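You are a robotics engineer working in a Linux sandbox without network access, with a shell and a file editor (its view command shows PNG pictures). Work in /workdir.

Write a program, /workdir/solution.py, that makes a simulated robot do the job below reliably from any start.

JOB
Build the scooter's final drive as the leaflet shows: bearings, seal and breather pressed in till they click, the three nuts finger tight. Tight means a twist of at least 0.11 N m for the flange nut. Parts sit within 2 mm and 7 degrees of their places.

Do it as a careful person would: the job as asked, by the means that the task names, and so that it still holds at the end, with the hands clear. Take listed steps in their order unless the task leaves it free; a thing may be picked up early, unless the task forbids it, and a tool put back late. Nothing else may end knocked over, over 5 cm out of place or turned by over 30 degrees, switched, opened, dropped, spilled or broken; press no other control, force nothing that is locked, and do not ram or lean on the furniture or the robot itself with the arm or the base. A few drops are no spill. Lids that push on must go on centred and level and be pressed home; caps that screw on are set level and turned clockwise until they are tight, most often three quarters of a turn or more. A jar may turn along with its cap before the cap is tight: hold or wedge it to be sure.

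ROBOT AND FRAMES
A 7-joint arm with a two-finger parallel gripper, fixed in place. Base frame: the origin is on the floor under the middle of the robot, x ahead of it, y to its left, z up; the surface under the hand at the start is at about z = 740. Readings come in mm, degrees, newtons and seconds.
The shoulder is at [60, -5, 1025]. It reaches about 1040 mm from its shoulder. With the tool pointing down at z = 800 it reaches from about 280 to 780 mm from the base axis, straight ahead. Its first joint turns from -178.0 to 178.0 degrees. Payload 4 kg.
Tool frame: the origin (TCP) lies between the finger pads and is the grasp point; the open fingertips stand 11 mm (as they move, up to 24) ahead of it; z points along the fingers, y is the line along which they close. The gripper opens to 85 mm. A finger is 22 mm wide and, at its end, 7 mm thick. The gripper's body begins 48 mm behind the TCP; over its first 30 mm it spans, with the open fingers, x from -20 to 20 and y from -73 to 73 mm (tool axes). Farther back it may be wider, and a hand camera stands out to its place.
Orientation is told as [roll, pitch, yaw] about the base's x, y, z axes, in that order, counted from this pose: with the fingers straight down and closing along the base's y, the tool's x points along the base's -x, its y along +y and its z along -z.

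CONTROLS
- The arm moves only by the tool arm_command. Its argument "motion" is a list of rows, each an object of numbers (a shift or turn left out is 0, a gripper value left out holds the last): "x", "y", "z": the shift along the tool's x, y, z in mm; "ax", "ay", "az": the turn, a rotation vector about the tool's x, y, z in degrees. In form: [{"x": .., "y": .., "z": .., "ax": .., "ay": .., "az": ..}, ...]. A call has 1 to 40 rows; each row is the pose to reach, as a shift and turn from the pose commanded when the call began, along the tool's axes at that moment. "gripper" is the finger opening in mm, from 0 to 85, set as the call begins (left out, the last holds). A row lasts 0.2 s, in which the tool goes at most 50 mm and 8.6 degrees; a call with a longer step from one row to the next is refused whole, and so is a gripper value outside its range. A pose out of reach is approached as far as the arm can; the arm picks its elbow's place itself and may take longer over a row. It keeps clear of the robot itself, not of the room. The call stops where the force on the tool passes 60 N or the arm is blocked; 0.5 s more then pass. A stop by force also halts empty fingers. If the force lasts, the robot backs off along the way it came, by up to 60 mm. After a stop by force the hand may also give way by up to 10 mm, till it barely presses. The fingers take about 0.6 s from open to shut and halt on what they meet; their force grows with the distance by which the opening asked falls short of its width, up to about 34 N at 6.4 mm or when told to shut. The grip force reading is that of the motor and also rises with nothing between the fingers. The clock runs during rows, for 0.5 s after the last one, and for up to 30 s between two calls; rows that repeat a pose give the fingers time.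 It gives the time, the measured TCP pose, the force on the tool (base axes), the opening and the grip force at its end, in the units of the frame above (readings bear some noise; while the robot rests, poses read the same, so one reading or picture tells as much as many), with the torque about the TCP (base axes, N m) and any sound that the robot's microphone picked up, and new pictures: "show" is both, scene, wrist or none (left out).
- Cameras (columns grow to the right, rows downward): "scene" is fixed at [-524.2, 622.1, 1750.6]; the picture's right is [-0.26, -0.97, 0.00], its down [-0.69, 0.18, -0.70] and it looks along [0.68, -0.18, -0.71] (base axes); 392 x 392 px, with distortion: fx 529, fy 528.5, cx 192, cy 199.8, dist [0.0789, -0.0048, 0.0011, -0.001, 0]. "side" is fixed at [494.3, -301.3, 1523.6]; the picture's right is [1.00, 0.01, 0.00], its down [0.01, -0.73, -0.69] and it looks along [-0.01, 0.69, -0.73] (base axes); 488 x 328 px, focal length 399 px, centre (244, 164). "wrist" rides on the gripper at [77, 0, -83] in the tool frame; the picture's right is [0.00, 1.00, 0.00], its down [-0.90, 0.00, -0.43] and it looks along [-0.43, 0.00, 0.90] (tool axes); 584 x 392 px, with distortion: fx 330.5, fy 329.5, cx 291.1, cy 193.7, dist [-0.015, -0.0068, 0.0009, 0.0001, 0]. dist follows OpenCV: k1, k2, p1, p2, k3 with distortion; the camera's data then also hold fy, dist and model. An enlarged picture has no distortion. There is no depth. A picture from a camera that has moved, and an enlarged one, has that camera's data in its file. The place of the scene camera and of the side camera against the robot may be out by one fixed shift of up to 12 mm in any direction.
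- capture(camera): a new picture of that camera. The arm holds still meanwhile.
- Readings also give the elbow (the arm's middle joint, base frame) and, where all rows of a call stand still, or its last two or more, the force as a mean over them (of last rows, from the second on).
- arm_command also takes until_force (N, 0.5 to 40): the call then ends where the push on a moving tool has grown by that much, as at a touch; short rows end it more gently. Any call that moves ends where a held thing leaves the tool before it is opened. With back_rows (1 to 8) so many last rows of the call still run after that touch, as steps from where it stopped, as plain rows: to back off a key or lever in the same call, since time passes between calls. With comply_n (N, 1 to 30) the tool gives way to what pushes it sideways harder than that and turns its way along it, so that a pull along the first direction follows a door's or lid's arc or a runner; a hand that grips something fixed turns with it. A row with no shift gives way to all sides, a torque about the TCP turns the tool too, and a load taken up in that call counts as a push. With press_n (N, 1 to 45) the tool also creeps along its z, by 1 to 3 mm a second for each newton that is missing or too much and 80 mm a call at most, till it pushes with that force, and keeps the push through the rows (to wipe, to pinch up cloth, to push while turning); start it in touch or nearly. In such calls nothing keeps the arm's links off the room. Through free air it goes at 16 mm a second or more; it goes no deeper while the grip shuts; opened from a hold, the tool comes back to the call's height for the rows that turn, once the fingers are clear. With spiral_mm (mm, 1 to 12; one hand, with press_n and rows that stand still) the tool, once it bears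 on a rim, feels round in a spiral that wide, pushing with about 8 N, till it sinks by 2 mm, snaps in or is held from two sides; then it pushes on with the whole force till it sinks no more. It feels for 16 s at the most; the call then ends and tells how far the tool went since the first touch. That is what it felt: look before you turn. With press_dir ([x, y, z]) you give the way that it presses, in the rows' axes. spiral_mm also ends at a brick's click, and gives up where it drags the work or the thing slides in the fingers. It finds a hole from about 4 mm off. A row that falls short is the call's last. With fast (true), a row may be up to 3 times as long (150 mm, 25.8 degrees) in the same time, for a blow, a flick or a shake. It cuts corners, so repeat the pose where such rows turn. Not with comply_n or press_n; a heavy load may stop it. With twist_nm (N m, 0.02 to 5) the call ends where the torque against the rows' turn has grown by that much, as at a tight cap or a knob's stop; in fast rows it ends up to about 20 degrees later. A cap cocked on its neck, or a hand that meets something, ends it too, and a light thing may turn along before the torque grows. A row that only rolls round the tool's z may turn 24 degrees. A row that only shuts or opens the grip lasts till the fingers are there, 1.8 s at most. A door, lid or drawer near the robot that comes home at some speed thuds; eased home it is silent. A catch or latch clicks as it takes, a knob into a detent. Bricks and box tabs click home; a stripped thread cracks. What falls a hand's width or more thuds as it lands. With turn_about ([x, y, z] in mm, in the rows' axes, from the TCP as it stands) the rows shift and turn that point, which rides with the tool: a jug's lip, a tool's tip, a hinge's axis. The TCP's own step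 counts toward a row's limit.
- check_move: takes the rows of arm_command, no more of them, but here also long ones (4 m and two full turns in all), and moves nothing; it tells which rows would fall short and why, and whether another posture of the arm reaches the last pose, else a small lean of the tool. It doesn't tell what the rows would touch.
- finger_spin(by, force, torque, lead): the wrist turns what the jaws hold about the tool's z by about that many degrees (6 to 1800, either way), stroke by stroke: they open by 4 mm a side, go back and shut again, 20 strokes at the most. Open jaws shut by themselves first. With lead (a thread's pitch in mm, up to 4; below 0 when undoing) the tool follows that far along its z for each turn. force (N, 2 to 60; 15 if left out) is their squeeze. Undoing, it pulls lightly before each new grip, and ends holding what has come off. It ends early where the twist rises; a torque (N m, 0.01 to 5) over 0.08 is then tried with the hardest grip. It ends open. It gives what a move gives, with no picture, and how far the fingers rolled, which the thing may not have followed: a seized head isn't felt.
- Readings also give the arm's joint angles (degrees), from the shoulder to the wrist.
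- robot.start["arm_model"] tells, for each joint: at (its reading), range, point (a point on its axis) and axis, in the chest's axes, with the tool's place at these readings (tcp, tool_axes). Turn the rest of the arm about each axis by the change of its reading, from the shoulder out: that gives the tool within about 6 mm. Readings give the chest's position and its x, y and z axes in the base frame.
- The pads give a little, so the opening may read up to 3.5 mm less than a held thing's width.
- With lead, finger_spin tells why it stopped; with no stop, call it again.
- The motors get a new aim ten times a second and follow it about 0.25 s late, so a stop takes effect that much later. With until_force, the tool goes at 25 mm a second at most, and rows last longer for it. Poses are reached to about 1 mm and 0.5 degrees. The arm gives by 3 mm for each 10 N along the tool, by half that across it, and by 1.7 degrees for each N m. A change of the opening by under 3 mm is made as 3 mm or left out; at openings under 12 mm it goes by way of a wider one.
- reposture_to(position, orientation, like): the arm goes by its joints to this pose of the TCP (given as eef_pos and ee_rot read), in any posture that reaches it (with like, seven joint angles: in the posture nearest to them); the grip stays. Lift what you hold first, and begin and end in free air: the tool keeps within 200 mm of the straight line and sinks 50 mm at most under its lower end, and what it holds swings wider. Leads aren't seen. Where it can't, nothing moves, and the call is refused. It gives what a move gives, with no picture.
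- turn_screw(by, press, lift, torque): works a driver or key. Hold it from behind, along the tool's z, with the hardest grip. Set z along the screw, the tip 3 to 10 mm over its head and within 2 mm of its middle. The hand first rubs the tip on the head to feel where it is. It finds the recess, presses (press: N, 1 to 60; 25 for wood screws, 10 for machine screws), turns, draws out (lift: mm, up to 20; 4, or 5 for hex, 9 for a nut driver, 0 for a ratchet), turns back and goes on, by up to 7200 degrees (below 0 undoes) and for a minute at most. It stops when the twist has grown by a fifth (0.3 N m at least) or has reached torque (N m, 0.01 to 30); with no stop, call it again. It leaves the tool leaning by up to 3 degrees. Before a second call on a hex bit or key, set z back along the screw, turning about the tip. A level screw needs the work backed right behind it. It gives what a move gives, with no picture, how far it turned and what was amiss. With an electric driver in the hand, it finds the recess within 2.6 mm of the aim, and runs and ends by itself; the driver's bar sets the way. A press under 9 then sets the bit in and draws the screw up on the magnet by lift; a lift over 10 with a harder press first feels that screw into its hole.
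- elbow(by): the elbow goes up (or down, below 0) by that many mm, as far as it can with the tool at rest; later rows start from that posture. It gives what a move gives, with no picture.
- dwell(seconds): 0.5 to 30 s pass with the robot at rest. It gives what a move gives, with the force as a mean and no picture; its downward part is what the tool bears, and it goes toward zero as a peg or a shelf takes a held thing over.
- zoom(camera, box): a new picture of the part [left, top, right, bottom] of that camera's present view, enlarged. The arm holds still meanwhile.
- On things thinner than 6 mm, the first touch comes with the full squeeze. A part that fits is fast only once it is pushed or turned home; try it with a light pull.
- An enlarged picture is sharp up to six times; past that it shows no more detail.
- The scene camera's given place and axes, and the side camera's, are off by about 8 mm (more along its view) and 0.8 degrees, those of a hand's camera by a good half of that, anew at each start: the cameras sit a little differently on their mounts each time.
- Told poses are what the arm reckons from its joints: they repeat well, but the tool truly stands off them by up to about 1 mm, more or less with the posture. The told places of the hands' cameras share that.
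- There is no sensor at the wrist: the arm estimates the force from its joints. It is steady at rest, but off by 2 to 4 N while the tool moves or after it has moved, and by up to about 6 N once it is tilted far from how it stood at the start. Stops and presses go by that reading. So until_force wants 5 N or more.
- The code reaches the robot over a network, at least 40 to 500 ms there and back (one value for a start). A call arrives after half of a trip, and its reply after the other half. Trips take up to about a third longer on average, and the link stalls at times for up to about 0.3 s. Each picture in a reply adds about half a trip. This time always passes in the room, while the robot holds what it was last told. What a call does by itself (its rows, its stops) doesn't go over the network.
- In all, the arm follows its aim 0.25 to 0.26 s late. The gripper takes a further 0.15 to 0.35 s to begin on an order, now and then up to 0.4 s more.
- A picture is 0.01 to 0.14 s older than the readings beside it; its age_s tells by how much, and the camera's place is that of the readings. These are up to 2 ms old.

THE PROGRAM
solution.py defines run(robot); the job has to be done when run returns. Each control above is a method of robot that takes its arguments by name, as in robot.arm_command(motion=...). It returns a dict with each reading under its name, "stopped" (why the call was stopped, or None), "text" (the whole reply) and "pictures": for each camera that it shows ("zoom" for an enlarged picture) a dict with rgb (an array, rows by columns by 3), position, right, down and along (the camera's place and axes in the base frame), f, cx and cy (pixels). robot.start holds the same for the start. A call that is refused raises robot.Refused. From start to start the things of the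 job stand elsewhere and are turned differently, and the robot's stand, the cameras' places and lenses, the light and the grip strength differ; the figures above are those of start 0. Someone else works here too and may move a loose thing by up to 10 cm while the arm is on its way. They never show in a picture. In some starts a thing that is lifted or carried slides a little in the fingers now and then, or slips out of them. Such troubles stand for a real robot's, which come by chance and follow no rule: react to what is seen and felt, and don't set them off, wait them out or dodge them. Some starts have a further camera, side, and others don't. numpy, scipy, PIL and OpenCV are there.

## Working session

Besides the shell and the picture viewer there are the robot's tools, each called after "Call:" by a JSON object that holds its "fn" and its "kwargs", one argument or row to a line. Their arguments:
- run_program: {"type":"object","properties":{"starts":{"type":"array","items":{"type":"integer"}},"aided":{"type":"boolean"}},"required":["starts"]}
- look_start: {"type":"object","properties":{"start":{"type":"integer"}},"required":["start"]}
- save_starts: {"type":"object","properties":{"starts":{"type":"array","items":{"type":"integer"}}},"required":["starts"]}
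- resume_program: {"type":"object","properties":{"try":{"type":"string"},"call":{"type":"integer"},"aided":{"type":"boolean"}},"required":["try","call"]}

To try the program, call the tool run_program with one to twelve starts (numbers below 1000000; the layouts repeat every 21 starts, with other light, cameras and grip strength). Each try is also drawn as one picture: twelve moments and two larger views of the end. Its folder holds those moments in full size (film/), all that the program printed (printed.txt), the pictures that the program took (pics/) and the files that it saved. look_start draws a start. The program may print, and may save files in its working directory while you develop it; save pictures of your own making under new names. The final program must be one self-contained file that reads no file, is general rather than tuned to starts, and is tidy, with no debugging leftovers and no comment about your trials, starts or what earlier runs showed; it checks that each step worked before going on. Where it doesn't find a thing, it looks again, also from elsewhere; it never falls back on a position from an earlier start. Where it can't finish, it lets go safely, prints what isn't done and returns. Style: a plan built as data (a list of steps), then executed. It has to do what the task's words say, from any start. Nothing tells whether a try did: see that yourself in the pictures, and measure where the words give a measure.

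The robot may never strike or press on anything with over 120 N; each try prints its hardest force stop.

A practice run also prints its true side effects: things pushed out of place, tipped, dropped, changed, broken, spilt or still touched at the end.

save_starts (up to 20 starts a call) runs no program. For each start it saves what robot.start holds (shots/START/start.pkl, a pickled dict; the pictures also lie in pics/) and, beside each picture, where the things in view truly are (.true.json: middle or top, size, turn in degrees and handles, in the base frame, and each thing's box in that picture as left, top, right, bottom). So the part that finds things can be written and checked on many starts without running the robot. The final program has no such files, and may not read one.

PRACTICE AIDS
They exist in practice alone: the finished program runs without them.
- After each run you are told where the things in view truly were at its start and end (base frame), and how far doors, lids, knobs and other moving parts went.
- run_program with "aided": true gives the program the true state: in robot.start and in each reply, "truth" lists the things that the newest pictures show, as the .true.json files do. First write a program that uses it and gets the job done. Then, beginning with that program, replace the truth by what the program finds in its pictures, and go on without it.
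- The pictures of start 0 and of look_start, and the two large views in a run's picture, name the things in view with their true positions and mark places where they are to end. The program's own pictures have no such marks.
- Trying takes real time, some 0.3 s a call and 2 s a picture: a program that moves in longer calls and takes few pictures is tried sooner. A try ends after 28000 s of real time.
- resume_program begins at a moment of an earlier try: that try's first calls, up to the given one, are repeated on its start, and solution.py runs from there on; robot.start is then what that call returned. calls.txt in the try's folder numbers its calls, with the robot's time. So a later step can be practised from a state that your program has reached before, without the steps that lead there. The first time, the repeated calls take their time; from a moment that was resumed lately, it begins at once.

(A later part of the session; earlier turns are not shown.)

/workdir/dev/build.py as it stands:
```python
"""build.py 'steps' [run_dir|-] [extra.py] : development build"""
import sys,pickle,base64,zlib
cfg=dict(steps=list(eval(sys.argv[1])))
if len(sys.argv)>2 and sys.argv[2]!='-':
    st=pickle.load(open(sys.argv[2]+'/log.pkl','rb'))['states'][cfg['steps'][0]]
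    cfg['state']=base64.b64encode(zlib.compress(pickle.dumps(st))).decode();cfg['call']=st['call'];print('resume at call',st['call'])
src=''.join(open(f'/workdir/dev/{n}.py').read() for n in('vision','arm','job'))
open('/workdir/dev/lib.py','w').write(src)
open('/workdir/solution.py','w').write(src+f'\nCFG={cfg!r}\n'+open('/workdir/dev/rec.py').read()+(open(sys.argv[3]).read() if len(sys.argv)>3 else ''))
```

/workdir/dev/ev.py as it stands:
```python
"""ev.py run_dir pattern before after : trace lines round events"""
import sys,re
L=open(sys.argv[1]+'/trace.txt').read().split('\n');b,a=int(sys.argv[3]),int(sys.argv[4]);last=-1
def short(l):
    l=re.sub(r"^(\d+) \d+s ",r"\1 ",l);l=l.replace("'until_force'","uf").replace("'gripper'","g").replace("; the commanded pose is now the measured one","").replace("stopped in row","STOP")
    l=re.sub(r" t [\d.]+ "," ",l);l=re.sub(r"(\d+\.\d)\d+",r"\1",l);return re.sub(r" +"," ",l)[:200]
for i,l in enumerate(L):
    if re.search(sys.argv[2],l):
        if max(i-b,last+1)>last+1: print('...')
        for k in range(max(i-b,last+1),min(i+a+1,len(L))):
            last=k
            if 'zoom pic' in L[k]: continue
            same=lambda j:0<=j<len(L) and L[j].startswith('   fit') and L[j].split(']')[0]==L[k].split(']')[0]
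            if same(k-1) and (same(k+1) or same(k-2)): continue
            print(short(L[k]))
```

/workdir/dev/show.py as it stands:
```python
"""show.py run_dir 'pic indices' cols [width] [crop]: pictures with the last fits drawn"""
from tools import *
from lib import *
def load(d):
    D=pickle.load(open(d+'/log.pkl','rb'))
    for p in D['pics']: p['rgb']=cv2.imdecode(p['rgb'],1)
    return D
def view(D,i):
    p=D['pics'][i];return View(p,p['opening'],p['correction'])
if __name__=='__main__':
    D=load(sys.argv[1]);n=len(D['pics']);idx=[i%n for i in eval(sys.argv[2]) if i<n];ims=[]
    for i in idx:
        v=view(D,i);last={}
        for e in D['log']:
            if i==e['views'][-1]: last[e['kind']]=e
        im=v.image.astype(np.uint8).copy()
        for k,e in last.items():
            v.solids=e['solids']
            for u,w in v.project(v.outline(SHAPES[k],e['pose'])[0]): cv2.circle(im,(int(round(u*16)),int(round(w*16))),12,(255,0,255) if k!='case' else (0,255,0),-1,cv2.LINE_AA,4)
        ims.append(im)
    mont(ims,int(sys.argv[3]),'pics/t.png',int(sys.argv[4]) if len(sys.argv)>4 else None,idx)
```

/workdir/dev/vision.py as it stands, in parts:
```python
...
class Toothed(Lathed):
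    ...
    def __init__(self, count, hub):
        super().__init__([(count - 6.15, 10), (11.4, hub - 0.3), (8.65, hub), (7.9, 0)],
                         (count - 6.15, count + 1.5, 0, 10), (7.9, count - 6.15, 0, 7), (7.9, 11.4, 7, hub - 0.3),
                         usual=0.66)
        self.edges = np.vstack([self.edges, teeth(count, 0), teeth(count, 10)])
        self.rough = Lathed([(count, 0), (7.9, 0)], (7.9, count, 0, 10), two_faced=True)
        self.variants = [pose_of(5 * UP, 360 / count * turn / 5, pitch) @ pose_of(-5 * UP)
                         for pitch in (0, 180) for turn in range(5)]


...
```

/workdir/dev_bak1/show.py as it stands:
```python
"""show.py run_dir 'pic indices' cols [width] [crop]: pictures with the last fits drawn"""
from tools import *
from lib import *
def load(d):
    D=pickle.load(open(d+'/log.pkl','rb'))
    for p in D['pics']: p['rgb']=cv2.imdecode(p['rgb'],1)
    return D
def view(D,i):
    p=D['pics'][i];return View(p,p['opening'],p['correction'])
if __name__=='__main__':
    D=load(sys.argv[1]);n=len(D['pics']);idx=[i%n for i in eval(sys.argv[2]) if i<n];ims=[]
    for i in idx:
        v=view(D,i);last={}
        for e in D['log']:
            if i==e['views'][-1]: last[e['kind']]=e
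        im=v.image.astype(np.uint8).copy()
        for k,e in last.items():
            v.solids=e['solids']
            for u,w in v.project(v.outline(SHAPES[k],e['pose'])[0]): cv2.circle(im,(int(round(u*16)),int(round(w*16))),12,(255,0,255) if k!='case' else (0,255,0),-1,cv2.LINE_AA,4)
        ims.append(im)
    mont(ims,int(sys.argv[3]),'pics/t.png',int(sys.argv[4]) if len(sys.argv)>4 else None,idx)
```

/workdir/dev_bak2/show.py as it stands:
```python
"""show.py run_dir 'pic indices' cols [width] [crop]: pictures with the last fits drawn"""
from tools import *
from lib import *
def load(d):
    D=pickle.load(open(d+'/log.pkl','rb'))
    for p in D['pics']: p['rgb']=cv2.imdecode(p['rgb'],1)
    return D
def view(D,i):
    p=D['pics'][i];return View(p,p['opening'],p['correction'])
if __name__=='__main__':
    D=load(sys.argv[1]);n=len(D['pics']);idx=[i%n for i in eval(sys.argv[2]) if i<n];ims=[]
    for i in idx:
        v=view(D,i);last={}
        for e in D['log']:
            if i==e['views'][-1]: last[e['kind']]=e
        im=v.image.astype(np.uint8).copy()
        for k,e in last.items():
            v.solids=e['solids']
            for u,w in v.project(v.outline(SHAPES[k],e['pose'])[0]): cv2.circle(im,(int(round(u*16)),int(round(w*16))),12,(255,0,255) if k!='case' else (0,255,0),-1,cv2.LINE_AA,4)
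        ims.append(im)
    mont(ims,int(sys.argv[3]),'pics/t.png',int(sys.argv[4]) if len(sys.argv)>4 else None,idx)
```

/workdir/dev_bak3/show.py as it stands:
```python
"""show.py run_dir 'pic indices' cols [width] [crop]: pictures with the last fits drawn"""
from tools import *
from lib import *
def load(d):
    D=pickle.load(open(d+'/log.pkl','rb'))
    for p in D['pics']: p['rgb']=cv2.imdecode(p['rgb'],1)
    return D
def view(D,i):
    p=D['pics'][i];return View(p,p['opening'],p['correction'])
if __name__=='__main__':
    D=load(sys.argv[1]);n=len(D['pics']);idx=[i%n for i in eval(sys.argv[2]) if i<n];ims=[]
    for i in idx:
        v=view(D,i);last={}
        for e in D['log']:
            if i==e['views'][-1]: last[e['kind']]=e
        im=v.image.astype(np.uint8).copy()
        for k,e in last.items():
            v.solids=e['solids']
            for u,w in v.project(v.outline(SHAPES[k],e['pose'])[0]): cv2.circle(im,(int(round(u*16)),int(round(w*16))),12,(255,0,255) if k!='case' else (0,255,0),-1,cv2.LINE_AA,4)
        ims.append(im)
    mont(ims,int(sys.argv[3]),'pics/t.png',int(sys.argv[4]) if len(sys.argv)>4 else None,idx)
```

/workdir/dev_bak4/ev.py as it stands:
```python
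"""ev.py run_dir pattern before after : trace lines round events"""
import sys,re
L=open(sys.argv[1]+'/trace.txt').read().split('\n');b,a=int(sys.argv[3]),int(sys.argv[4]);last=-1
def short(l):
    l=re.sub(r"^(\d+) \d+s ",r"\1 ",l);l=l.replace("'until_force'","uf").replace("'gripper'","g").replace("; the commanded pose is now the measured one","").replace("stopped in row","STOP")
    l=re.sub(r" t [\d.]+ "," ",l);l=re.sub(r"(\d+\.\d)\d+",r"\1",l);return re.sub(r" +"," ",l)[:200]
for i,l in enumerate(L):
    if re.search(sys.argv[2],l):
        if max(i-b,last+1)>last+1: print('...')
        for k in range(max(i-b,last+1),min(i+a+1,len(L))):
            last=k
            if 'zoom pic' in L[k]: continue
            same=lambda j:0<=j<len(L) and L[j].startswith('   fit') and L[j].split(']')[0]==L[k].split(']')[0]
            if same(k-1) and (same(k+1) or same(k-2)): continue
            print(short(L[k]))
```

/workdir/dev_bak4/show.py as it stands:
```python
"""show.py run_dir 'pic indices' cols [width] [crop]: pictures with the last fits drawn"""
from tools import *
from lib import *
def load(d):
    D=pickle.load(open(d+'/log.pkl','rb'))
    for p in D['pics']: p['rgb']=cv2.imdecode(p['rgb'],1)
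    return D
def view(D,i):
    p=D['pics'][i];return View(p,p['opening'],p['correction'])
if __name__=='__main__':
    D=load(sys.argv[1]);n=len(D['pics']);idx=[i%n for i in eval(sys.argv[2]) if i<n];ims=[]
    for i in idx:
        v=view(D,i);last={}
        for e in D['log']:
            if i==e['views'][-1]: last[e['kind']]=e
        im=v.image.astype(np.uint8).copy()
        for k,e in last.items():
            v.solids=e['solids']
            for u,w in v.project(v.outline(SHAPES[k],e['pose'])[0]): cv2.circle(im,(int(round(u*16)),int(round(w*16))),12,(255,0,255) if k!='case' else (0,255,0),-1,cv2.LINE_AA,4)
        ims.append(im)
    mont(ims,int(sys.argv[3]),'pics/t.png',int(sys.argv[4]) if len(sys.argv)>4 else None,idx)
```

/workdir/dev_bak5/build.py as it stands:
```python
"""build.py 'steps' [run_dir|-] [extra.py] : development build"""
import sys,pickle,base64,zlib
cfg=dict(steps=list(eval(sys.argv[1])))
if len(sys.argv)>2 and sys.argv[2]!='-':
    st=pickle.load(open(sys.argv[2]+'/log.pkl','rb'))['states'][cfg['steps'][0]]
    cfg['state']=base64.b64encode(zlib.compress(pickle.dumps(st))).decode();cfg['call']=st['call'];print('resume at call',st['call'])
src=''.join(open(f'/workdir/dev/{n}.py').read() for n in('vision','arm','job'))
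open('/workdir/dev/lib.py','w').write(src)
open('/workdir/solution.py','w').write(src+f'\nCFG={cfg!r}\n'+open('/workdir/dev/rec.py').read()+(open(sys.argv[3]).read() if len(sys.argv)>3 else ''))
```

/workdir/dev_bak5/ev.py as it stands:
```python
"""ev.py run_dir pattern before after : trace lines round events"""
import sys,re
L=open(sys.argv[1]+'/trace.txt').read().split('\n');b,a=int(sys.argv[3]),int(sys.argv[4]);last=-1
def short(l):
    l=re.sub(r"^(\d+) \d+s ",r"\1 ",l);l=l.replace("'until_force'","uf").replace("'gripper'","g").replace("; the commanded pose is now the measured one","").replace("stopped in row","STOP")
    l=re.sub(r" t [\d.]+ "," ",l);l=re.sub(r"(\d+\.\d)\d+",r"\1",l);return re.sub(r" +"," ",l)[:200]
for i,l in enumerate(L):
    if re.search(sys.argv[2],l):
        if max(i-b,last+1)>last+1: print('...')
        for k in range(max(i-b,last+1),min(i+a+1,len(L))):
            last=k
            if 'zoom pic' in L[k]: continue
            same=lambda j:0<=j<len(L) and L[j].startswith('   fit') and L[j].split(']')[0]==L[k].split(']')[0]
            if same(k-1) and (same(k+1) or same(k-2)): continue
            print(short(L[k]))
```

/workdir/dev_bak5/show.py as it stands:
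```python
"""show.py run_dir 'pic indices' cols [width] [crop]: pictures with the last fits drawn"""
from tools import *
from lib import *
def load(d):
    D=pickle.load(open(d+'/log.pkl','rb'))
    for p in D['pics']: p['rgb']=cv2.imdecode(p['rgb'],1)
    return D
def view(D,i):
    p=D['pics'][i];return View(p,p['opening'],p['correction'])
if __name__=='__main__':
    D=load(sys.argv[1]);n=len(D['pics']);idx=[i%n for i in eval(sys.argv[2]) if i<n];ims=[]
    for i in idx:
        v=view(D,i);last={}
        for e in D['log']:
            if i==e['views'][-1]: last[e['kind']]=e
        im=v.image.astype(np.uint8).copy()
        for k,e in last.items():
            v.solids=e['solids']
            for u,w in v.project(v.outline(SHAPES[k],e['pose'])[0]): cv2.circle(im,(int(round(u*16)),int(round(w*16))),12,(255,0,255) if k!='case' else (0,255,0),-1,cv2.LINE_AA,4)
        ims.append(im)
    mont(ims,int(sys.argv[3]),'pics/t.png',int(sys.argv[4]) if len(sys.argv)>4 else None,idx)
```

View /workdir/pics/t.png

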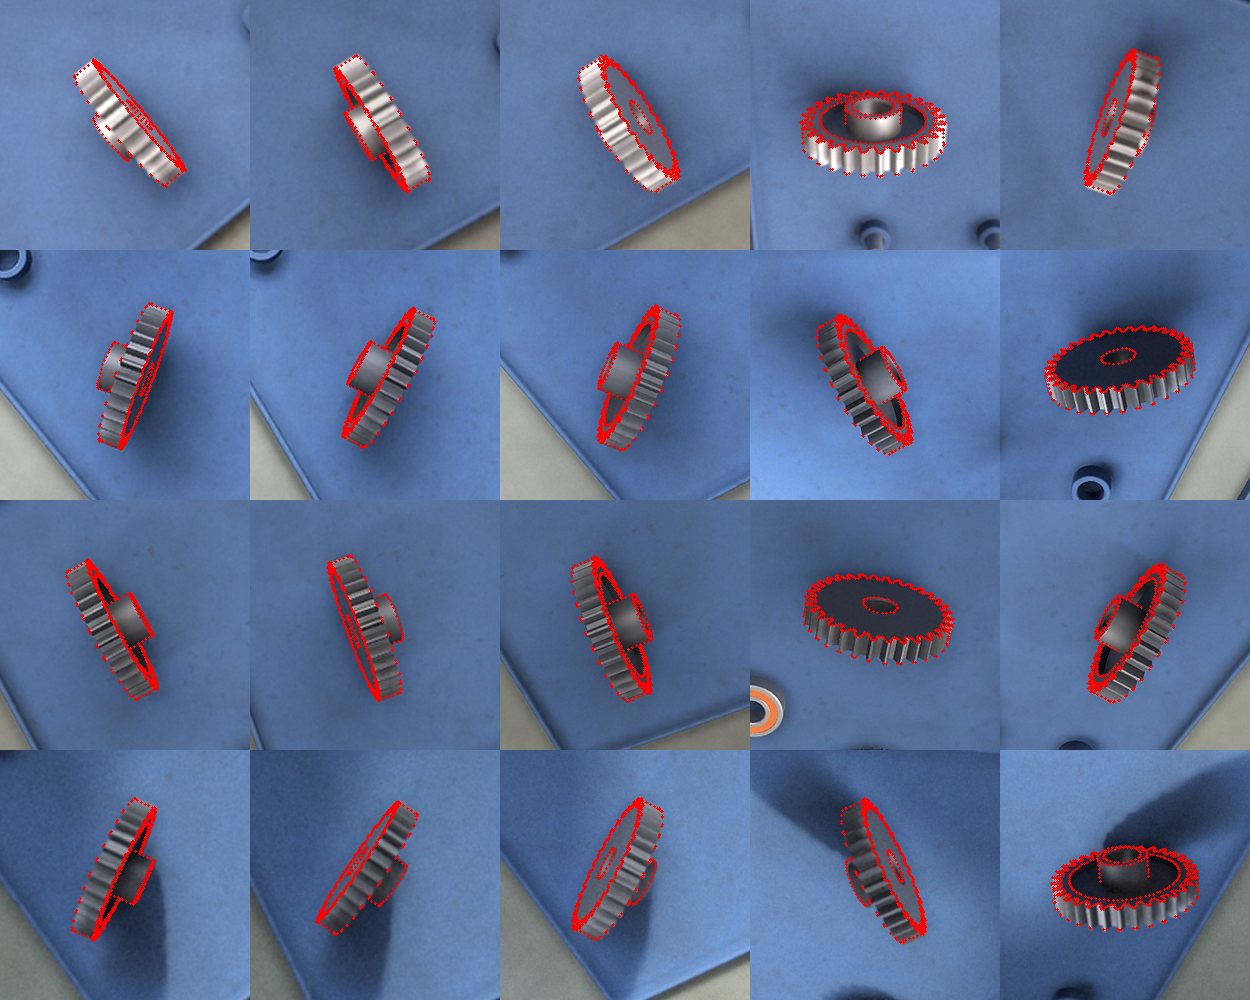

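```bash
cd /workdir; sed -i 's/usual=0.66)/usual=0.6)/' dev/vision.py; grep -n "no longer" runs/023_start13/trace.txt | head; python3 dev/ev.py runs/023_start13 "dowel is no longer" 8 2 | cut -c1-220 | head -50
```

```text
436:# TROUBLE the countershaft is no longer where it was
666:# TROUBLE the countershaft is no longer where it was
667:# FAILED countershaft the countershaft is no longer where it was
1053:# TROUBLE the dowel is no longer where it was
1064:# TROUBLE the dowel is no longer where it was
1075:# TROUBLE the dowel is no longer where it was
1086:# TROUBLE the dowel is no longer where it was
1097:# TROUBLE the dowel is no longer where it was
1098:# FAILED first dowel the dowel is no longer where it was
...
 fit dowel [341] [542.3 288.7 744.2] d [ 0.2 0.0 -0. ] yaw -0.0 tilt 0.0 q 0.0
 fit dowel [341] [541.9 289. 740.0] d [-0.1 0.2 -0. ] yaw -0.0 tilt 0.0 q 0.0
848 arm 5 {g: 85.0} [537.0, 245.7, 970.0] [0.0, 25.3, -152.9] F [-0.1, 2.4, -0.3] w 84.8 0.0 e 1421 
850 arm 3 {g: 85.0} [501.9, 305.6, 970.0] [0.1, 25.7, -145.4] F [0.9, 3.4, 0.0] w 84.8 0.1 e 1421 
# take_stock [('dowel', [626.0, 19.0, 744.0]), ('dowel', [554.0, 301.0, 744.0])] cpu 1
# TROUBLE the dowel is no longer where it was
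852 arm 4 {} [502.2, 305.7, 885.8] [0.0, 25.6, -145.5] F [0.2, 0.8, 0.7] w 84.8 0.1 e 1398 
853 arm 5 {} [535.3, 241.1, 874.3] [0.1, 0.1, -152.8] F [-0.9, 2.6, -0.3] w 84.8 0.0 e 1351 
 fit dowel [344] [542.6 289.1 744.2] d [ 0.4 0.1 -0. ] yaw -0.0 tilt 0.0 q -0.0
 fit dowel [344] [541.9 289.1 740.0] d [-0.2 0.1 0. ] yaw -0.0 tilt 0.0 q 0.0
855 arm 5 {g: 85.0} [537.8, 244.4, 970.2] [0.0, 25.3, -152.9] F [0.0, 0.7, 1.5] w 84.8 0.0 e 1421 
857 arm 3 {g: 85.0} [502.2, 306.1, 970.8] [0.0, 25.5, -145.3] F [-0.1, 1.7, -0.2] w 84.8 0.0 e 1421 
# take_stock [('dowel', [626.0, 19.0, 744.0]), ('dowel', [554.0, 301.0, 744.0])] cpu 1
# TROUBLE the dowel is no longer where it was
859 arm 4 {} [502.3, 305.9, 885.9] [-0.1, 25.5, -145.4] F [0.6, 1.7, 1.4] w 84.8 0.1 e 1397 
860 arm 5 {} [535.2, 240.9, 873.7] [0.0, 0.0, -153.2] F [-1.8, 1.4, 0.8] w 84.8 0.0 e 1350 
 fit dowel [347] [542.0 289.0 744.2] d [ 0.2 -0.0 -0. ] yaw -0.0 tilt 0.0 q -0.0
 fit dowel [347] [541.8 289.6 740.0] d [0.0 0.5 0. ] yaw -0.0 tilt 0.0 q -0.0
862 arm 5 {g: 85.0} [537.4, 246.0, 970.7] [0.0, 25.4, -152.6] F [-1.1, 0.7, 0.1] w 84.8 0.1 e 1420 
864 arm 3 {g: 85.0} [500.9, 305.8, 969.7] [0.0, 25.8, -145.1] F [-0.1, 1.6, 0.0] w 84.8 0.3 e 1421 
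# take_stock [('dowel', [626.0, 19.0, 744.0]), ('dowel', [554.0, 301.0, 744.0])] cpu 1
# TROUBLE the dowel is no longer where it was
866 arm 4 {} [500.8, 305.3, 886.2] [-0.1, 25.7, -145.1] F [-0.7, 1.2, 0.5] w 84.8 0.0 e 1399 
867 arm 5 {} [535.9, 240.3, 873.5] [-0.2, 0.2, -153.4] F [-0.6, 1.8, -0.6] w 84.8 0.1 e 1351 
 fit dowel [350] [542.2 289.1 744.2] d [0.0 0.4 0. ] yaw -0.0 tilt 0.0 q 0.0
 fit dowel [350] [542.1 289.3 740.0] d [-0.0 0.5 0. ] yaw -0.0 tilt 0.0 q 0.0
869 arm 5 {g: 85.0} [537.9, 246.0, 970.1] [0.1, 25.4, -152.7] F [0.4, 1.0, -0.6] w 84.8 0.0 e 1421 
871 arm 3 {g: 85.0} [502.0, 305.2, 970.2] [0.1, 25.3, -145.3] F [0.6, 1.4, -0.3] w 84.8 0.0 e 1421 
# take_stock [('dowel', [626.0, 19.0, 744.0]), ('dowel', [554.0, 301.0, 744.0])] cpu 1
# TROUBLE the dowel is no longer where it was
873 arm 4 {} [501.5, 305.5, 886.3] [0.0, 25.3, -145.3] F [-0.1, 2.7, 0.5] w 84.8 0.1 e 1399 
874 arm 5 {} [535.8, 241.8, 873.8] [-0.4, 0.2, -153.2] F [-1.3, 1.4, 1.2] w 84.8 0.1 e 1350 
 fit dowel [353] [542.6 288.9 744.2] d [ 0.5 0.1 -0. ] yaw -0.0 tilt 0.0 q 0.0
 fit dowel [353] [541.6 288.7 740.0] d [-0.3 0.0 0. ] yaw -0.0 tilt 0.0 q -0.0
876 arm 5 {g: 85.0} [538.0, 245.8, 970.6] [0.2, 25.3, -152.6] F [-0.4, 0.7, -0.2] w 84.8 0.0 e 1420 
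878 arm 3 {g: 85.0} [502.5, 305.2, 969.6] [0.0, 25.6, -145.4] F [0.7, 0.8, -0.8] w 84.8 0.1 e 1421 
# take_stock [('dowel', [626.0, 19.0, 744.0]), ('dowel', [554.0, 301.0, 744.0])] cpu 1
# TROUBLE the dowel is no longer where it was
# FAILED first dowel the dowel is no longer where it was
880 arm 4 {} [501.7, 305.1, 886.5] [0.0, 25.6, -145.5] F [-0.4, 1.1, 0.1] w 84.8 0.1 e 1399 
=== step 14 first nut from call 880
```

```bash
cd /workdir; python3 dev/show.py runs/023_start13 "[341,342,343]" 3 584; grep -n "dowel" runs/023_start13/trace.txt | head -40 | cut -c1-200
```

```text
999:=== step 10 first dowel from call 813
1002:   fit dowel [330] [666.42  60.78 744.27] d [ 0.31 -0.08  0.  ] yaw 0.0 tilt 0.0 q 0.82
1003:   fit dowel [330] [665.73  61.8  740.07] d [ 0.12 -0.05  0.  ] yaw 0.0 tilt 0.0 q 0.85
1006:   fit dowel [331] [663.92  61.46 740.07] d [0.19 0.15 0.  ] yaw 0.0 tilt 0.0 q 0.77
1007:   fit dowel [330, 331] [666.34  61.34 744.27] d [-0.18 -0.09 -0.  ] yaw 0.0 tilt 0.0 q 0.77
1008:   fit dowel [330, 331] [664.39  61.5  740.07] d [0.47 0.05 0.  ] yaw 0.0 tilt 0.0 q 0.70
1009:   fit dowel [331] [666.39  61.37 744.27] d [0.05 0.03 0.  ] yaw 0.0 tilt 0.0 q 0.77
1012:   fit dowel [332] [666.6   61.25 744.27] d [ 0.21 -0.11  0.  ] yaw 0.0 tilt 0.0 q 0.73
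1019:# DROP dowel 30 [155.   8.  12.]
1046:   fit dowel [341] [542.33 288.77 744.27] d [ 0.23  0.03 -0.  ] yaw -0.0 tilt 0.0 q 0.04
1047:   fit dowel [341] [541.97 289.   740.07] d [-0.14  0.26 -0.  ] yaw -0.0 tilt 0.0 q 0.07
1052:# take_stock [('dowel', [626.0, 19.0, 744.0]), ('dowel', [554.0, 301.0, 744.0])] cpu 1
1053:# TROUBLE the dowel is no longer where it was
1057:   fit dowel [344] [542.64 289.12 744.27] d [ 0.49  0.11 -0.  ] yaw -0.0 tilt 0.0 q -0.01
1058:   fit dowel [344] [541.9  289.19 740.07] d [-0.25  0.17  0.  ] yaw -0.0 tilt 0.0 q 0.04
1063:# take_stock [('dowel', [626.0, 19.0, 744.0]), ('dowel', [554.0, 301.0, 744.0])] cpu 1
1064:# TROUBLE the dowel is no longer where it was
1068:   fit dowel [347] [542.01 289.09 744.27] d [ 0.26 -0.01 -0.  ] yaw -0.0 tilt 0.0 q -0.03
1069:   fit dowel [347] [541.81 289.63 740.07] d [0.06 0.54 0.  ] yaw -0.0 tilt 0.0 q -0.00
1074:# take_stock [('dowel', [626.0, 19.0, 744.0]), ('dowel', [554.0, 301.0, 744.0])] cpu 1
1075:# TROUBLE the dowel is no longer where it was
1079:   fit dowel [350] [542.2  289.16 744.27] d [0.02 0.43 0.  ] yaw -0.0 tilt 0.0 q 0.02
1080:   fit dowel [350] [542.12 289.31 740.07] d [-0.06  0.58  0.  ] yaw -0.0 tilt 0.0 q 0.07
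1085:# take_stock [('dowel', [626.0, 19.0, 744.0]), ('dowel', [554.0, 301.0, 744.0])] cpu 1
1086:# TROUBLE the dowel is no longer where it was
1090:   fit dowel [353] [542.63 288.94 744.27] d [ 0.59  0.18 -0.  ] yaw -0.0 tilt 0.0 q 0.03
1091:   fit dowel [353] [541.64 288.79 740.07] d [-0.39  0.04  0.  ] yaw -0.0 tilt 0.0 q -0.00
1096:# take_stock [('dowel', [626.0, 19.0, 744.0]), ('dowel', [554.0, 301.0, 744.0])] cpu 1
1097:# TROUBLE the dowel is no longer where it was
1098:# FAILED first dowel the dowel is no longer where it was
```

View /workdir/pics/t.png

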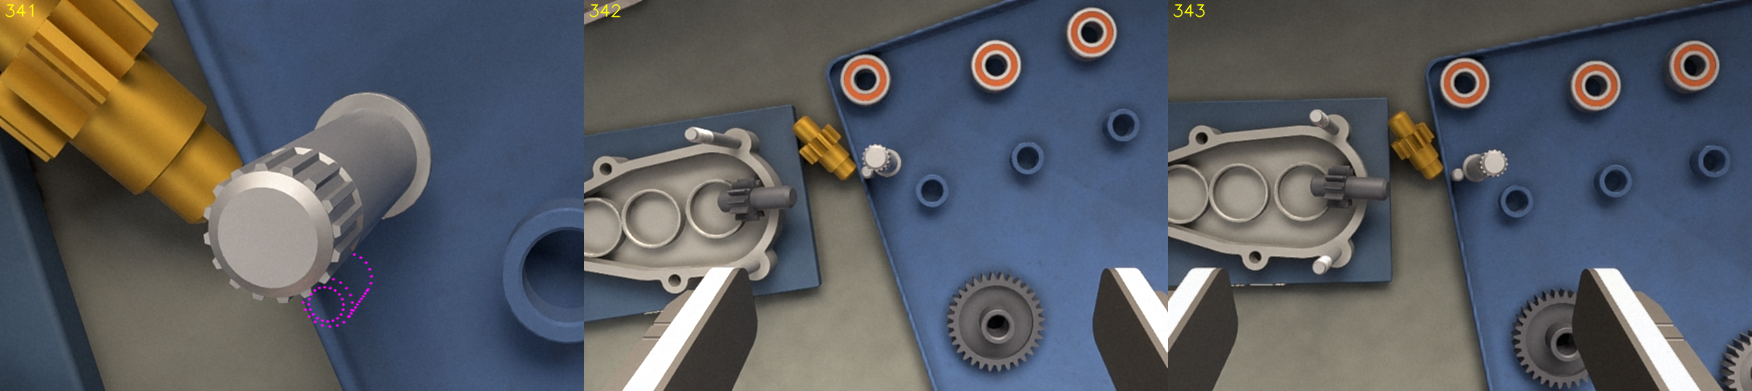

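```bash
cd /workdir; python3 dev/build.py "range(0,19)"; python3 dev/lint.py dev/lib.py; cp -r dev dev_bak6; df -h /workdir | tail -1; du -sh runs
```

```text
undefined set()
unused ['run']
Lathed {'solids', 'radius'}
long lines [] lines 1882
/dev/vda        252G  7.3G   74G   9% /
5.8G	runs
```

Call:
{"fn": "run_program", "kwargs": {
  "starts": [45,46,47,48,49,50,51,52,53,54]
}}

```text
start 45: the program ran to its end; ended at 1008 s after 474 calls; force stops 0; side effects: none; picture: runs/024_start45/film.png
truly, at the start (base frame, mm): gear case on its stand middle [379.0, 485.0, 783.0], turned -52.0 degrees; dark countershaft middle [482.0, 322.0, 770.0], turned -42.0 degrees; long output shaft middle [534.0, 275.0, 785.0], turned -42.0 degrees; golden input shaft middle [585.0, 199.0, 769.0], turned 171.0 degrees; large final gear middle [423.0, 238.0, 754.0], turned -42.0 degrees; smaller counter gear middle [508.0, 119.0, 752.0], turned -52.0 degrees; bronze collar middle [577.0, 443.0, 744.0], turned -101.0 degrees; countershaft washer middle [637.0, 181.0, 752.0], turned -42.0 degrees; case dowel middle [592.0, 131.0, 755.0], turned -42.0 degrees; case dowel middle [551.0, 86.0, 755.0], turned -42.0 degrees; green case gasket middle [96.0, 575.0, 752.0], turned -45.0 degrees; gear case cover middle [196.0, 662.0, 774.0], turned -51.0 degrees; ball bearing middle [518.0, 383.0, 749.0], turned -82.0 degrees; ball bearing middle [580.0, 325.0, 749.0], turned -42.0 degrees; ball bearing middle [631.0, 278.0, 749.0], turned -42.0 degrees; flange nut middle [131.0, 803.0, 750.0], turned -45.0 degrees
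truly, at the end (base frame, mm): gear case on its stand middle [379.0, 485.0, 783.0], turned -52.0 degrees; dark countershaft middle [378.0, 486.0, 783.0], turned -22.0 degrees; long output shaft middle [405.0, 452.0, 798.0], turned -19.0 degrees; golden input shaft middle [353.0, 517.0, 783.0], turned -132.0 degrees; large final gear middle [405.0, 451.0, 781.0], turned -12.0 degrees; smaller counter gear middle [378.0, 486.0, 790.0], turned 31.0 degrees; bronze collar middle [405.0, 451.0, 795.0], turned -49.0 degrees; case dowel middle [393.0, 527.0, 768.0], turned -154.0 degrees; green case gasket middle [379.0, 484.0, 769.0], turned -51.0 degrees; gear case cover middle [379.0, 484.0, 799.0], turned -51.0 degrees; ball bearing middle [353.0, 517.0, 763.0], turned -31.0 degrees; ball bearing middle [378.0, 486.0, 763.0], turned 20.0 degrees; ball bearing middle [405.0, 452.0, 763.0], turned -22.0 degrees; flange nut middle [333.0, 542.0, 817.0], turned -117.0 degrees; flange nut middle [451.0, 460.0, 817.0], turned -120.0 degrees; flange nut middle [387.0, 409.0, 817.0], turned -117.0 degrees

start 46: the program ran to its end; ended at 1175 s after 525 calls; force stops 0; side effects: none; picture: runs/024_start46/film.png
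truly, at the start (base frame, mm): gear case on its stand middle [498.0, 339.0, 783.0], turned -45.0 degrees; dark countershaft middle [605.0, 159.0, 770.0], turned -45.0 degrees; long output shaft middle [654.0, 110.0, 785.0], turned -45.0 degrees; golden input shaft middle [780.0, 95.0, 769.0], turned 9.0 degrees; large final gear middle [542.0, 78.0, 754.0], turned -45.0 degrees; smaller counter gear middle [590.0, -10.0, 752.0], turned 69.0 degrees; bronze collar middle [811.0, 142.0, 744.0], turned 66.0 degrees; countershaft washer middle [753.0, 11.0, 752.0], turned -45.0 degrees; case dowel middle [705.0, -37.0, 755.0], turned -45.0 degrees; case dowel middle [663.0, -80.0, 755.0], turned -45.0 degrees; green case gasket middle [169.0, 420.0, 752.0], turned -45.0 degrees; gear case cover middle [273.0, 524.0, 774.0], turned -45.0 degrees; ball bearing middle [809.0, 240.0, 745.0], turned -91.0 degrees; ball bearing middle [663.0, 22.0, 749.0], turned 129.0 degrees; ball bearing middle [723.0, 151.0, 749.0], turned 116.0 degrees; flange nut middle [204.0, 647.0, 750.0], turned -45.0 degrees
truly, at the end (base frame, mm): gear case on its stand middle [498.0, 338.0, 783.0], turned -45.0 degrees; dark countershaft middle [497.0, 340.0, 783.0], turned -15.0 degrees; long output shaft middle [528.0, 309.0, 798.0], turned -29.0 degrees; golden input shaft middle [469.0, 369.0, 783.0], turned -1.0 degrees; large final gear middle [528.0, 309.0, 781.0], turned -29.0 degrees; smaller counter gear middle [497.0, 340.0, 790.0], turned 58.0 degrees; case dowel middle [508.0, 382.0, 768.0], turned -150.0 degrees; green case gasket middle [499.0, 337.0, 769.0], turned -46.0 degrees; gear case cover middle [499.0, 338.0, 799.0], turned -45.0 degrees; ball bearing middle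 [528.0, 309.0, 763.0], turned -49.0 degrees; ball bearing middle [469.0, 368.0, 763.0], turned 109.0 degrees; ball bearing middle [497.0, 340.0, 763.0], turned 82.0 degrees; flange nut middle [447.0, 391.0, 817.0], turned -114.0 degrees; flange nut middle [572.0, 322.0, 817.0], turned -175.0 degrees; flange nut middle [514.0, 264.0, 817.0], turned -162.0 degrees; oil seal middle [528.0, 309.0, 816.0], turned -36.0 degrees
17 the part slipped out of the fingers
17 the fingers missed the seal
17 the fingers missed the seal

start 47: the program ran to its end; ended at 1088 s after 492 calls; force stops 0; side effects: none; picture: runs/024_start47/film.png
truly, at the start (base frame, mm): gear case on its stand middle [525.0, 287.0, 783.0], turned 42.0 degrees; dark countershaft middle [605.0, 159.0, 770.0], turned -45.0 degrees; long output shaft middle [654.0, 110.0, 785.0], turned -45.0 degrees; golden input shaft middle [704.0, 60.0, 770.0], turned -45.0 degrees; large final gear middle [542.0, 78.0, 754.0], turned -45.0 degrees; smaller counter gear middle [663.0, 0.0, 752.0], turned 47.0 degrees; bronze collar middle [827.0, 124.0, 744.0], turned 39.0 degrees; countershaft washer middle [753.0, 11.0, 752.0], turned -45.0 degrees; case dowel middle [705.0, -37.0, 755.0], turned -45.0 degrees; case dowel middle [663.0, -80.0, 755.0], turned -45.0 degrees; green case gasket middle [198.0, 423.0, 752.0], turned -38.0 degrees; gear case cover middle [308.0, 528.0, 774.0], turned 147.0 degrees; ball bearing middle [793.0, 224.0, 745.0], turned -49.0 degrees; ball bearing middle [677.0, 170.0, 749.0], turned -126.0 degrees; ball bearing middle [752.0, 108.0, 749.0], turned -45.0 degrees; flange nut middle [204.0, 653.0, 750.0], turned -38.0 degrees
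truly, at the end (base frame, mm): gear case on its stand middle [525.0, 287.0, 783.0], turned 42.0 degrees; dark countershaft middle [524.0, 285.0, 783.0], turned -33.0 degrees; long output shaft middle [556.0, 315.0, 798.0], turned -32.0 degrees; golden input shaft middle [494.0, 259.0, 783.0], turned -18.0 degrees; large final gear middle [556.0, 315.0, 781.0], turned -82.0 degrees; smaller counter gear middle [524.0, 285.0, 790.0], turned 87.0 degrees; green case gasket middle [527.0, 287.0, 769.0], turned 42.0 degrees; gear case cover middle [526.0, 287.0, 799.0], turned 42.0 degrees; ball bearing middle [556.0, 315.0, 763.0], turned -118.0 degrees; ball bearing middle [494.0, 259.0, 763.0], turned -115.0 degrees; ball bearing middle [524.0, 286.0, 763.0], turned -7.0 degrees; flange nut middle [470.0, 237.0, 817.0], turned -102.0 degrees; flange nut middle [545.0, 360.0, 817.0], turned -95.0 degrees; flange nut middle [600.0, 299.0, 817.0], turned -159.0 degrees; oil seal middle [556.0, 314.0, 816.0], turned -100.0 degrees; red breather cap middle [499.0, 262.0, 819.0], turned -116.0 degrees
2 the bearing is no longer where it was

start 48: the program ran to its end; ended at 1089 s after 466 calls; force stops 0; side effects: none; picture: runs/024_start48/film.png
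truly, at the start (base frame, mm): gear case on its stand middle [432.0, 393.0, 783.0], turned -43.0 degrees; dark countershaft middle [534.0, 230.0, 770.0], turned -45.0 degrees; long output shaft middle [583.0, 180.0, 785.0], turned -45.0 degrees; golden input shaft middle [554.0, -21.0, 769.0], turned -133.0 degrees; large final gear middle [471.0, 148.0, 754.0], turned -45.0 degrees; smaller counter gear middle [557.0, 68.0, 752.0], turned -59.0 degrees; bronze collar middle [607.0, 270.0, 748.0], turned -159.0 degrees; countershaft washer middle [682.0, 81.0, 752.0], turned -45.0 degrees; case dowel middle [634.0, 33.0, 755.0], turned -45.0 degrees; case dowel middle [592.0, -9.0, 755.0], turned -45.0 degrees; green case gasket middle [112.0, 469.0, 752.0], turned -48.0 degrees; gear case cover middle [222.0, 567.0, 774.0], turned -48.0 degrees; ball bearing middle [742.0, 236.0, 745.0], turned -32.0 degrees; ball bearing middle [631.0, 228.0, 749.0], turned -45.0 degrees; ball bearing middle [698.0, 182.0, 749.0], turned -157.0 degrees; flange nut middle [160.0, 694.0, 750.0], turned -48.0 degrees
truly, at the end (base frame, mm): gear case on its stand middle [432.0, 393.0, 783.0], turned -43.0 degrees; dark countershaft middle [431.0, 394.0, 783.0], turned -28.0 degrees; long output shaft middle [463.0, 364.0, 798.0], turned -13.0 degrees; golden input shaft middle [402.0, 422.0, 783.0], turned -42.0 degrees; large final gear middle [463.0, 364.0, 781.0], turned -9.0 degrees; smaller counter gear middle [431.0, 394.0, 790.0], turned 40.0 degrees; case dowel middle [440.0, 436.0, 768.0], turned -148.0 degrees; green case gasket middle [433.0, 393.0, 769.0], turned -43.0 degrees; gear case cover middle [433.0, 392.0, 799.0], turned -43.0 degrees; ball bearing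 middle [463.0, 364.0, 763.0], turned -18.0 degrees; ball bearing middle [402.0, 421.0, 763.0], turned 78.0 degrees; ball bearing middle [431.0, 394.0, 763.0], turned 172.0 degrees; flange nut middle [378.0, 443.0, 817.0], turned -109.0 degrees; flange nut middle [507.0, 379.0, 817.0], turned -108.0 degrees; flange nut middle [451.0, 319.0, 817.0], turned -157.0 degrees; oil seal middle [463.0, 364.0, 816.0], turned -138.0 degrees

start 49: the program ran to its end; ended at 1157 s after 477 calls; force stops 0; side effects: none; picture: runs/024_start49/film.png
truly, at the start (base frame, mm): gear case on its stand middle [623.0, -36.0, 783.0], turned 104.0 degrees; dark countershaft middle [590.0, -215.0, 770.0], turned -90.0 degrees; long output shaft middle [590.0, -285.0, 785.0], turned -90.0 degrees; golden input shaft middle [590.0, -355.0, 770.0], turned -90.0 degrees; large final gear middle [488.0, -228.0, 754.0], turned -90.0 degrees; smaller counter gear middle [488.0, -332.0, 752.0], turned -90.0 degrees; bronze collar middle [728.0, -200.0, 744.0], turned -73.0 degrees; countershaft washer middle [590.0, -425.0, 752.0], turned -90.0 degrees; case dowel middle [522.0, -425.0, 755.0], turned -90.0 degrees; case dowel middle [462.0, -425.0, 755.0], turned -90.0 degrees; green case gasket middle [462.0, 275.0, 752.0], turned -90.0 degrees; gear case cover middle [609.0, 274.0, 774.0], turned -90.0 degrees; ball bearing middle [724.0, -368.0, 745.0], turned -70.0 degrees; ball bearing middle [658.0, -285.0, 749.0], turned -90.0 degrees; ball bearing middle [643.0, -377.0, 749.0], turned -47.0 degrees; flange nut middle [647.0, 410.0, 750.0], turned -90.0 degrees
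truly, at the end (base frame, mm): gear case on its stand middle [623.0, -36.0, 783.0], turned 104.0 degrees; dark countershaft middle [623.0, -38.0, 783.0], turned -77.0 degrees; long output shaft middle [613.0, 5.0, 798.0], turned -61.0 degrees; golden input shaft middle [634.0, -77.0, 783.0], turned -90.0 degrees; large final gear middle [613.0, 5.0, 781.0], turned -57.0 degrees; smaller counter gear middle [624.0, -38.0, 790.0], turned -77.0 degrees; case dowel middle [663.0, -16.0, 768.0], turned -17.0 degrees; green case gasket middle [624.0, -35.0, 769.0], turned 104.0 degrees; gear case cover middle [624.0, -35.0, 799.0], turned 105.0 degrees; ball bearing middle [613.0, 5.0, 763.0], turned -47.0 degrees; ball bearing middle [633.0, -76.0, 763.0], turned -114.0 degrees; ball bearing middle [624.0, -38.0, 763.0], turned -56.0 degrees; flange nut middle [641.0, -107.0, 817.0], turned 174.0 degrees; flange nut middle [568.0, 16.0, 817.0], turned 157.0 degrees; flange nut middle [647.0, 36.0, 817.0], turned 170.0 degrees; oil seal middle [613.0, 5.0, 816.0], turned -165.0 degrees

start 50: the program ran to its end; ended at 1077 s after 483 calls; force stops 0; side effects: none; picture: runs/024_start50/film.png
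truly, at the start (base frame, mm): gear case on its stand middle [455.0, 353.0, 783.0], turned -121.0 degrees; dark countershaft middle [569.0, 194.0, 770.0], turned -45.0 degrees; long output shaft middle [619.0, 145.0, 785.0], turned -45.0 degrees; golden input shaft middle [701.0, 93.0, 769.0], turned 24.0 degrees; large final gear middle [506.0, 113.0, 754.0], turned -45.0 degrees; smaller counter gear middle [596.0, 29.0, 752.0], turned 141.0 degrees; bronze collar middle [769.0, 229.0, 744.0], turned -84.0 degrees; countershaft washer middle [718.0, 46.0, 752.0], turned -45.0 degrees; case dowel middle [627.0, -45.0, 755.0], turned -45.0 degrees; green case gasket middle [149.0, 431.0, 752.0], turned -44.0 degrees; gear case cover middle [251.0, 537.0, 774.0], turned -44.0 degrees; ball bearing middle [826.0, 163.0, 745.0], turned 110.0 degrees; ball bearing middle [709.0, 170.0, 749.0], turned 74.0 degrees; ball bearing middle [583.0, -56.0, 749.0], turned 119.0 degrees; flange nut middle [180.0, 659.0, 750.0], turned -44.0 degrees; flange nut middle [142.0, 619.0, 750.0], turned -44.0 degrees
truly, at the end (base frame, mm): gear case on its stand middle [455.0, 353.0, 783.0], turned -121.0 degrees; dark countershaft middle [457.0, 354.0, 783.0], turned -15.0 degrees; long output shaft middle [434.0, 317.0, 798.0], turned -15.0 degrees; golden input shaft middle [477.0, 389.0, 783.0], turned 58.0 degrees; large final gear middle [434.0, 317.0, 781.0], turned -65.0 degrees; smaller counter gear middle [457.0, 354.0, 790.0], turned -165.0 degrees; case dowel middle [499.0, 355.0, 768.0], turned 134.0 degrees; green case gasket middle [455.0, 352.0, 769.0], turned -121.0 degrees; gear case cover middle [455.0, 353.0, 799.0], turned -120.0 degrees; ball bearing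 middle [434.0, 317.0, 763.0], turned 87.0 degrees; ball bearing middle [456.0, 354.0, 763.0], turned 81.0 degrees; ball bearing middle [477.0, 389.0, 763.0], turned 157.0 degrees; flange nut middle [493.0, 416.0, 817.0], turned -142.0 degrees; flange nut middle [458.0, 277.0, 817.0], turned -143.0 degrees; flange nut middle [387.0, 319.0, 817.0], turned -145.0 degrees; oil seal middle [434.0, 317.0, 816.0], turned -89.0 degrees
18 the breather is no longer where it was

start 51: the program ran to its end; ended at 1093 s after 491 calls; force stops 0; side effects: gb gasket broken; picture: runs/024_start51/film.png
truly, at the start (base frame, mm): gear case on its stand middle [526.0, 435.0, 783.0], turned -38.0 degrees; dark countershaft middle [655.0, 259.0, 770.0], turned -49.0 degrees; long output shaft middle [701.0, 206.0, 785.0], turned -49.0 degrees; golden input shaft middle [711.0, 142.0, 769.0], turned -151.0 degrees; large final gear middle [587.0, 182.0, 754.0], turned -49.0 degrees; smaller counter gear middle [655.0, 104.0, 752.0], turned -49.0 degrees; bronze collar middle [876.0, 306.0, 744.0], turned 77.0 degrees; countershaft washer middle [793.0, 100.0, 752.0], turned -49.0 degrees; case dowel middle [741.0, 55.0, 755.0], turned -49.0 degrees; case dowel middle [696.0, 16.0, 755.0], turned -49.0 degrees; green case gasket middle [243.0, 519.0, 752.0], turned -37.0 degrees; gear case cover middle [332.0, 636.0, 774.0], turned -37.0 degrees; ball bearing middle [707.0, 303.0, 749.0], turned -49.0 degrees; ball bearing middle [775.0, 256.0, 749.0], turned -148.0 degrees; ball bearing middle [558.0, 117.0, 749.0], turned -138.0 degrees; flange nut middle [247.0, 749.0, 750.0], turned -37.0 degrees
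truly, at the end (base frame, mm): gear case on its stand middle [526.0, 434.0, 783.0], turned -39.0 degrees; dark countershaft middle [524.0, 436.0, 783.0], turned -38.0 degrees; long output shaft middle [559.0, 409.0, 798.0], turned -27.0 degrees; golden input shaft middle [493.0, 461.0, 783.0], turned -157.0 degrees; large final gear middle [559.0, 408.0, 781.0], turned -34.0 degrees; smaller counter gear middle [524.0, 436.0, 790.0], turned -46.0 degrees; case dowel middle [507.0, 395.0, 768.0], turned 2.0 degrees; green case gasket middle [526.0, 433.0, 769.0], turned -39.0 degrees; gear case cover middle [526.0, 434.0, 799.0], turned -38.0 degrees; ball bearing middle [524.0, 436.0, 763.0], turned -80.0 degrees; ball bearing middle [559.0, 408.0, 763.0], turned -121.0 degrees; ball bearing middle [493.0, 461.0, 763.0], turned -168.0 degrees; flange nut middle [468.0, 480.0, 817.0], turned -46.0 degrees; flange nut middle [602.0, 427.0, 817.0], turned -74.0 degrees; flange nut middle [550.0, 362.0, 817.0], turned -91.0 degrees; oil seal middle [558.0, 409.0, 816.0], turned -105.0 degrees
12 the fingers missed the gasket

start 52: the program ran to its end; ended at 1095 s after 477 calls; force stops 0; side effects: none; picture: runs/024_start52/film.png
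truly, at the start (base frame, mm): gear case on its stand middle [389.0, 407.0, 783.0], turned -38.0 degrees; dark countershaft middle [499.0, 265.0, 770.0], turned -45.0 degrees; long output shaft middle [548.0, 216.0, 785.0], turned -45.0 degrees; golden input shaft middle [416.0, 101.0, 769.0], turned -99.0 degrees; large final gear middle [436.0, 184.0, 754.0], turned -45.0 degrees; smaller counter gear middle [503.0, 78.0, 752.0], turned -101.0 degrees; bronze collar middle [738.0, 278.0, 744.0], turned 61.0 degrees; countershaft washer middle [647.0, 117.0, 752.0], turned -45.0 degrees; case dowel middle [556.0, 26.0, 755.0], turned -45.0 degrees; green case gasket middle [75.0, 503.0, 752.0], turned -44.0 degrees; gear case cover middle [177.0, 608.0, 774.0], turned -44.0 degrees; ball bearing middle [699.0, 333.0, 745.0], turned -50.0 degrees; ball bearing middle [568.0, 162.0, 749.0], turned 119.0 degrees; ball bearing middle [646.0, 214.0, 749.0], turned -45.0 degrees; flange nut middle [106.0, 730.0, 750.0], turned -44.0 degrees; flange nut middle [68.0, 691.0, 750.0], turned -44.0 degrees
truly, at the end (base frame, mm): gear case on its stand middle [388.0, 407.0, 783.0], turned -38.0 degrees; dark countershaft middle [387.0, 409.0, 783.0], turned -24.0 degrees; long output shaft middle [421.0, 381.0, 798.0], turned -23.0 degrees; golden input shaft middle [355.0, 433.0, 783.0], turned -23.0 degrees; large final gear middle [422.0, 382.0, 781.0], turned -37.0 degrees; smaller counter gear middle [387.0, 409.0, 790.0], turned -115.0 degrees; bronze collar middle [422.0, 382.0, 795.0], turned 83.0 degrees; countershaft washer middle [387.0, 409.0, 799.0], turned -55.0 degrees; case dowel middle [392.0, 451.0, 768.0], turned -143.0 degrees; green case gasket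 middle [389.0, 407.0, 769.0], turned -38.0 degrees; gear case cover middle [388.0, 406.0, 799.0], turned -38.0 degrees; ball bearing middle [422.0, 382.0, 763.0], turned -29.0 degrees; ball bearing middle [355.0, 433.0, 763.0], turned -120.0 degrees; ball bearing middle [387.0, 409.0, 763.0], turned -73.0 degrees; flange nut middle [330.0, 453.0, 817.0], turned -110.0 degrees; flange nut middle [464.0, 400.0, 817.0], turned -103.0 degrees

start 53: the program ran to its end; ended at 1338 s after 549 calls; force stops 0; side effects: none; picture: runs/024_start53/film.png
truly, at the start (base frame, mm): gear case on its stand middle [382.0, 410.0, 783.0], turned -45.0 degrees; dark countershaft middle [501.0, 267.0, 770.0], turned -44.0 degrees; long output shaft middle [551.0, 219.0, 785.0], turned -44.0 degrees; golden input shaft middle [541.0, 173.0, 769.0], turned 135.0 degrees; large final gear middle [439.0, 185.0, 754.0], turned -44.0 degrees; smaller counter gear middle [494.0, 84.0, 752.0], turned -31.0 degrees; bronze collar middle [746.0, 332.0, 744.0], turned -85.0 degrees; countershaft washer middle [651.0, 121.0, 752.0], turned -44.0 degrees; case dowel middle [604.0, 72.0, 755.0], turned -44.0 degrees; case dowel middle [562.0, 29.0, 755.0], turned -44.0 degrees; green case gasket middle [71.0, 510.0, 752.0], turned -51.0 degrees; gear case cover middle [184.0, 604.0, 774.0], turned -51.0 degrees; ball bearing middle [525.0, 408.0, 745.0], turned 36.0 degrees; ball bearing middle [598.0, 267.0, 749.0], turned -44.0 degrees; ball bearing middle [648.0, 218.0, 749.0], turned -44.0 degrees; flange nut middle [127.0, 733.0, 750.0], turned -51.0 degrees
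truly, at the end (base frame, mm): gear case on its stand middle [382.0, 410.0, 783.0], turned -45.0 degrees; dark countershaft middle [381.0, 411.0, 783.0], turned -15.0 degrees; long output shaft middle [412.0, 381.0, 798.0], turned -32.0 degrees; golden input shaft middle [352.0, 440.0, 783.0], turned -151.0 degrees; large final gear middle [412.0, 381.0, 781.0], turned -28.0 degrees; smaller counter gear middle [381.0, 411.0, 790.0], turned -135.0 degrees; case dowel middle [391.0, 453.0, 768.0], turned -150.0 degrees; green case gasket middle [382.0, 409.0, 769.0], turned -45.0 degrees; gear case cover middle [382.0, 409.0, 799.0], turned -45.0 degrees; ball bearing middle [380.0, 411.0, 763.0], turned 79.0 degrees; ball bearing middle [352.0, 440.0, 763.0], turned 28.0 degrees; ball bearing middle [412.0, 380.0, 763.0], turned -18.0 degrees; flange nut middle [330.0, 462.0, 817.0], turned -109.0 degrees; flange nut middle [456.0, 394.0, 817.0], turned -113.0 degrees; flange nut middle [398.0, 336.0, 817.0], turned -111.0 degrees; oil seal middle [411.0, 381.0, 816.0], turned -51.0 degrees
8 the part slipped out of the fingers
8 the fingers missed the small gear
8 the part slipped out of the fingers

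start 54: the program ran to its end; ended at 1112 s after 494 calls; force stops 0; side effects: none; picture: runs/024_start54/film.png
truly, at the start (base frame, mm): gear case on its stand middle [488.0, 304.0, 783.0], turned -45.0 degrees; dark countershaft middle [605.0, 159.0, 770.0], turned -45.0 degrees; long output shaft middle [654.0, 110.0, 785.0], turned -45.0 degrees; golden input shaft middle [689.0, 180.0, 769.0], turned -162.0 degrees; large final gear middle [542.0, 78.0, 754.0], turned -45.0 degrees; smaller counter gear middle [610.0, -50.0, 752.0], turned 30.0 degrees; bronze collar middle [831.0, 158.0, 744.0], turned -163.0 degrees; countershaft washer middle [753.0, 11.0, 752.0], turned -45.0 degrees; green case gasket middle [208.0, 409.0, 752.0], turned -33.0 degrees; gear case cover middle [288.0, 532.0, 774.0], turned -33.0 degrees; ball bearing middle [640.0, 305.0, 745.0], turned 117.0 degrees; ball bearing middle [761.0, 116.0, 749.0], turned 171.0 degrees; ball bearing middle [664.0, 19.0, 749.0], turned 3.0 degrees; flange nut middle [196.0, 639.0, 750.0], turned -33.0 degrees; flange nut middle [165.0, 593.0, 750.0], turned -33.0 degrees; flange nut middle [135.0, 547.0, 750.0], turned -33.0 degrees
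truly, at the end (base frame, mm): gear case on its stand middle [488.0, 304.0, 783.0], turned -45.0 degrees; dark countershaft middle [486.0, 306.0, 783.0], turned -30.0 degrees; long output shaft middle [517.0, 274.0, 798.0], turned -29.0 degrees; golden input shaft middle [458.0, 333.0, 783.0], turned 179.0 degrees; large final gear middle [517.0, 274.0, 781.0], turned -22.0 degrees; smaller counter gear middle [487.0, 305.0, 790.0], turned 32.0 degrees; bronze collar middle [518.0, 274.0, 795.0], turned -148.0 degrees; countershaft washer middle [487.0, 306.0, 799.0], turned -48.0 degrees; case dowel middle [497.0, 347.0, 768.0], turned -149.0 degrees; green case gasket middle [489.0, 304.0, 769.0], turned -45.0 degrees; gear case cover middle [488.0, 303.0, 799.0], turned -45.0 degrees; ball bearing middle [486.0, 305.0, 763.0], turned 128.0 degrees; ball bearing middle [517.0, 274.0, 763.0], turned -176.0 degrees; ball bearing middle [458.0, 334.0, 763.0], turned -14.0 degrees; flange nut middle [435.0, 356.0, 817.0], turned -56.0 degrees; flange nut middle [562.0, 288.0, 817.0], turned -114.0 degrees
3 the countershaft doesn't go in
```

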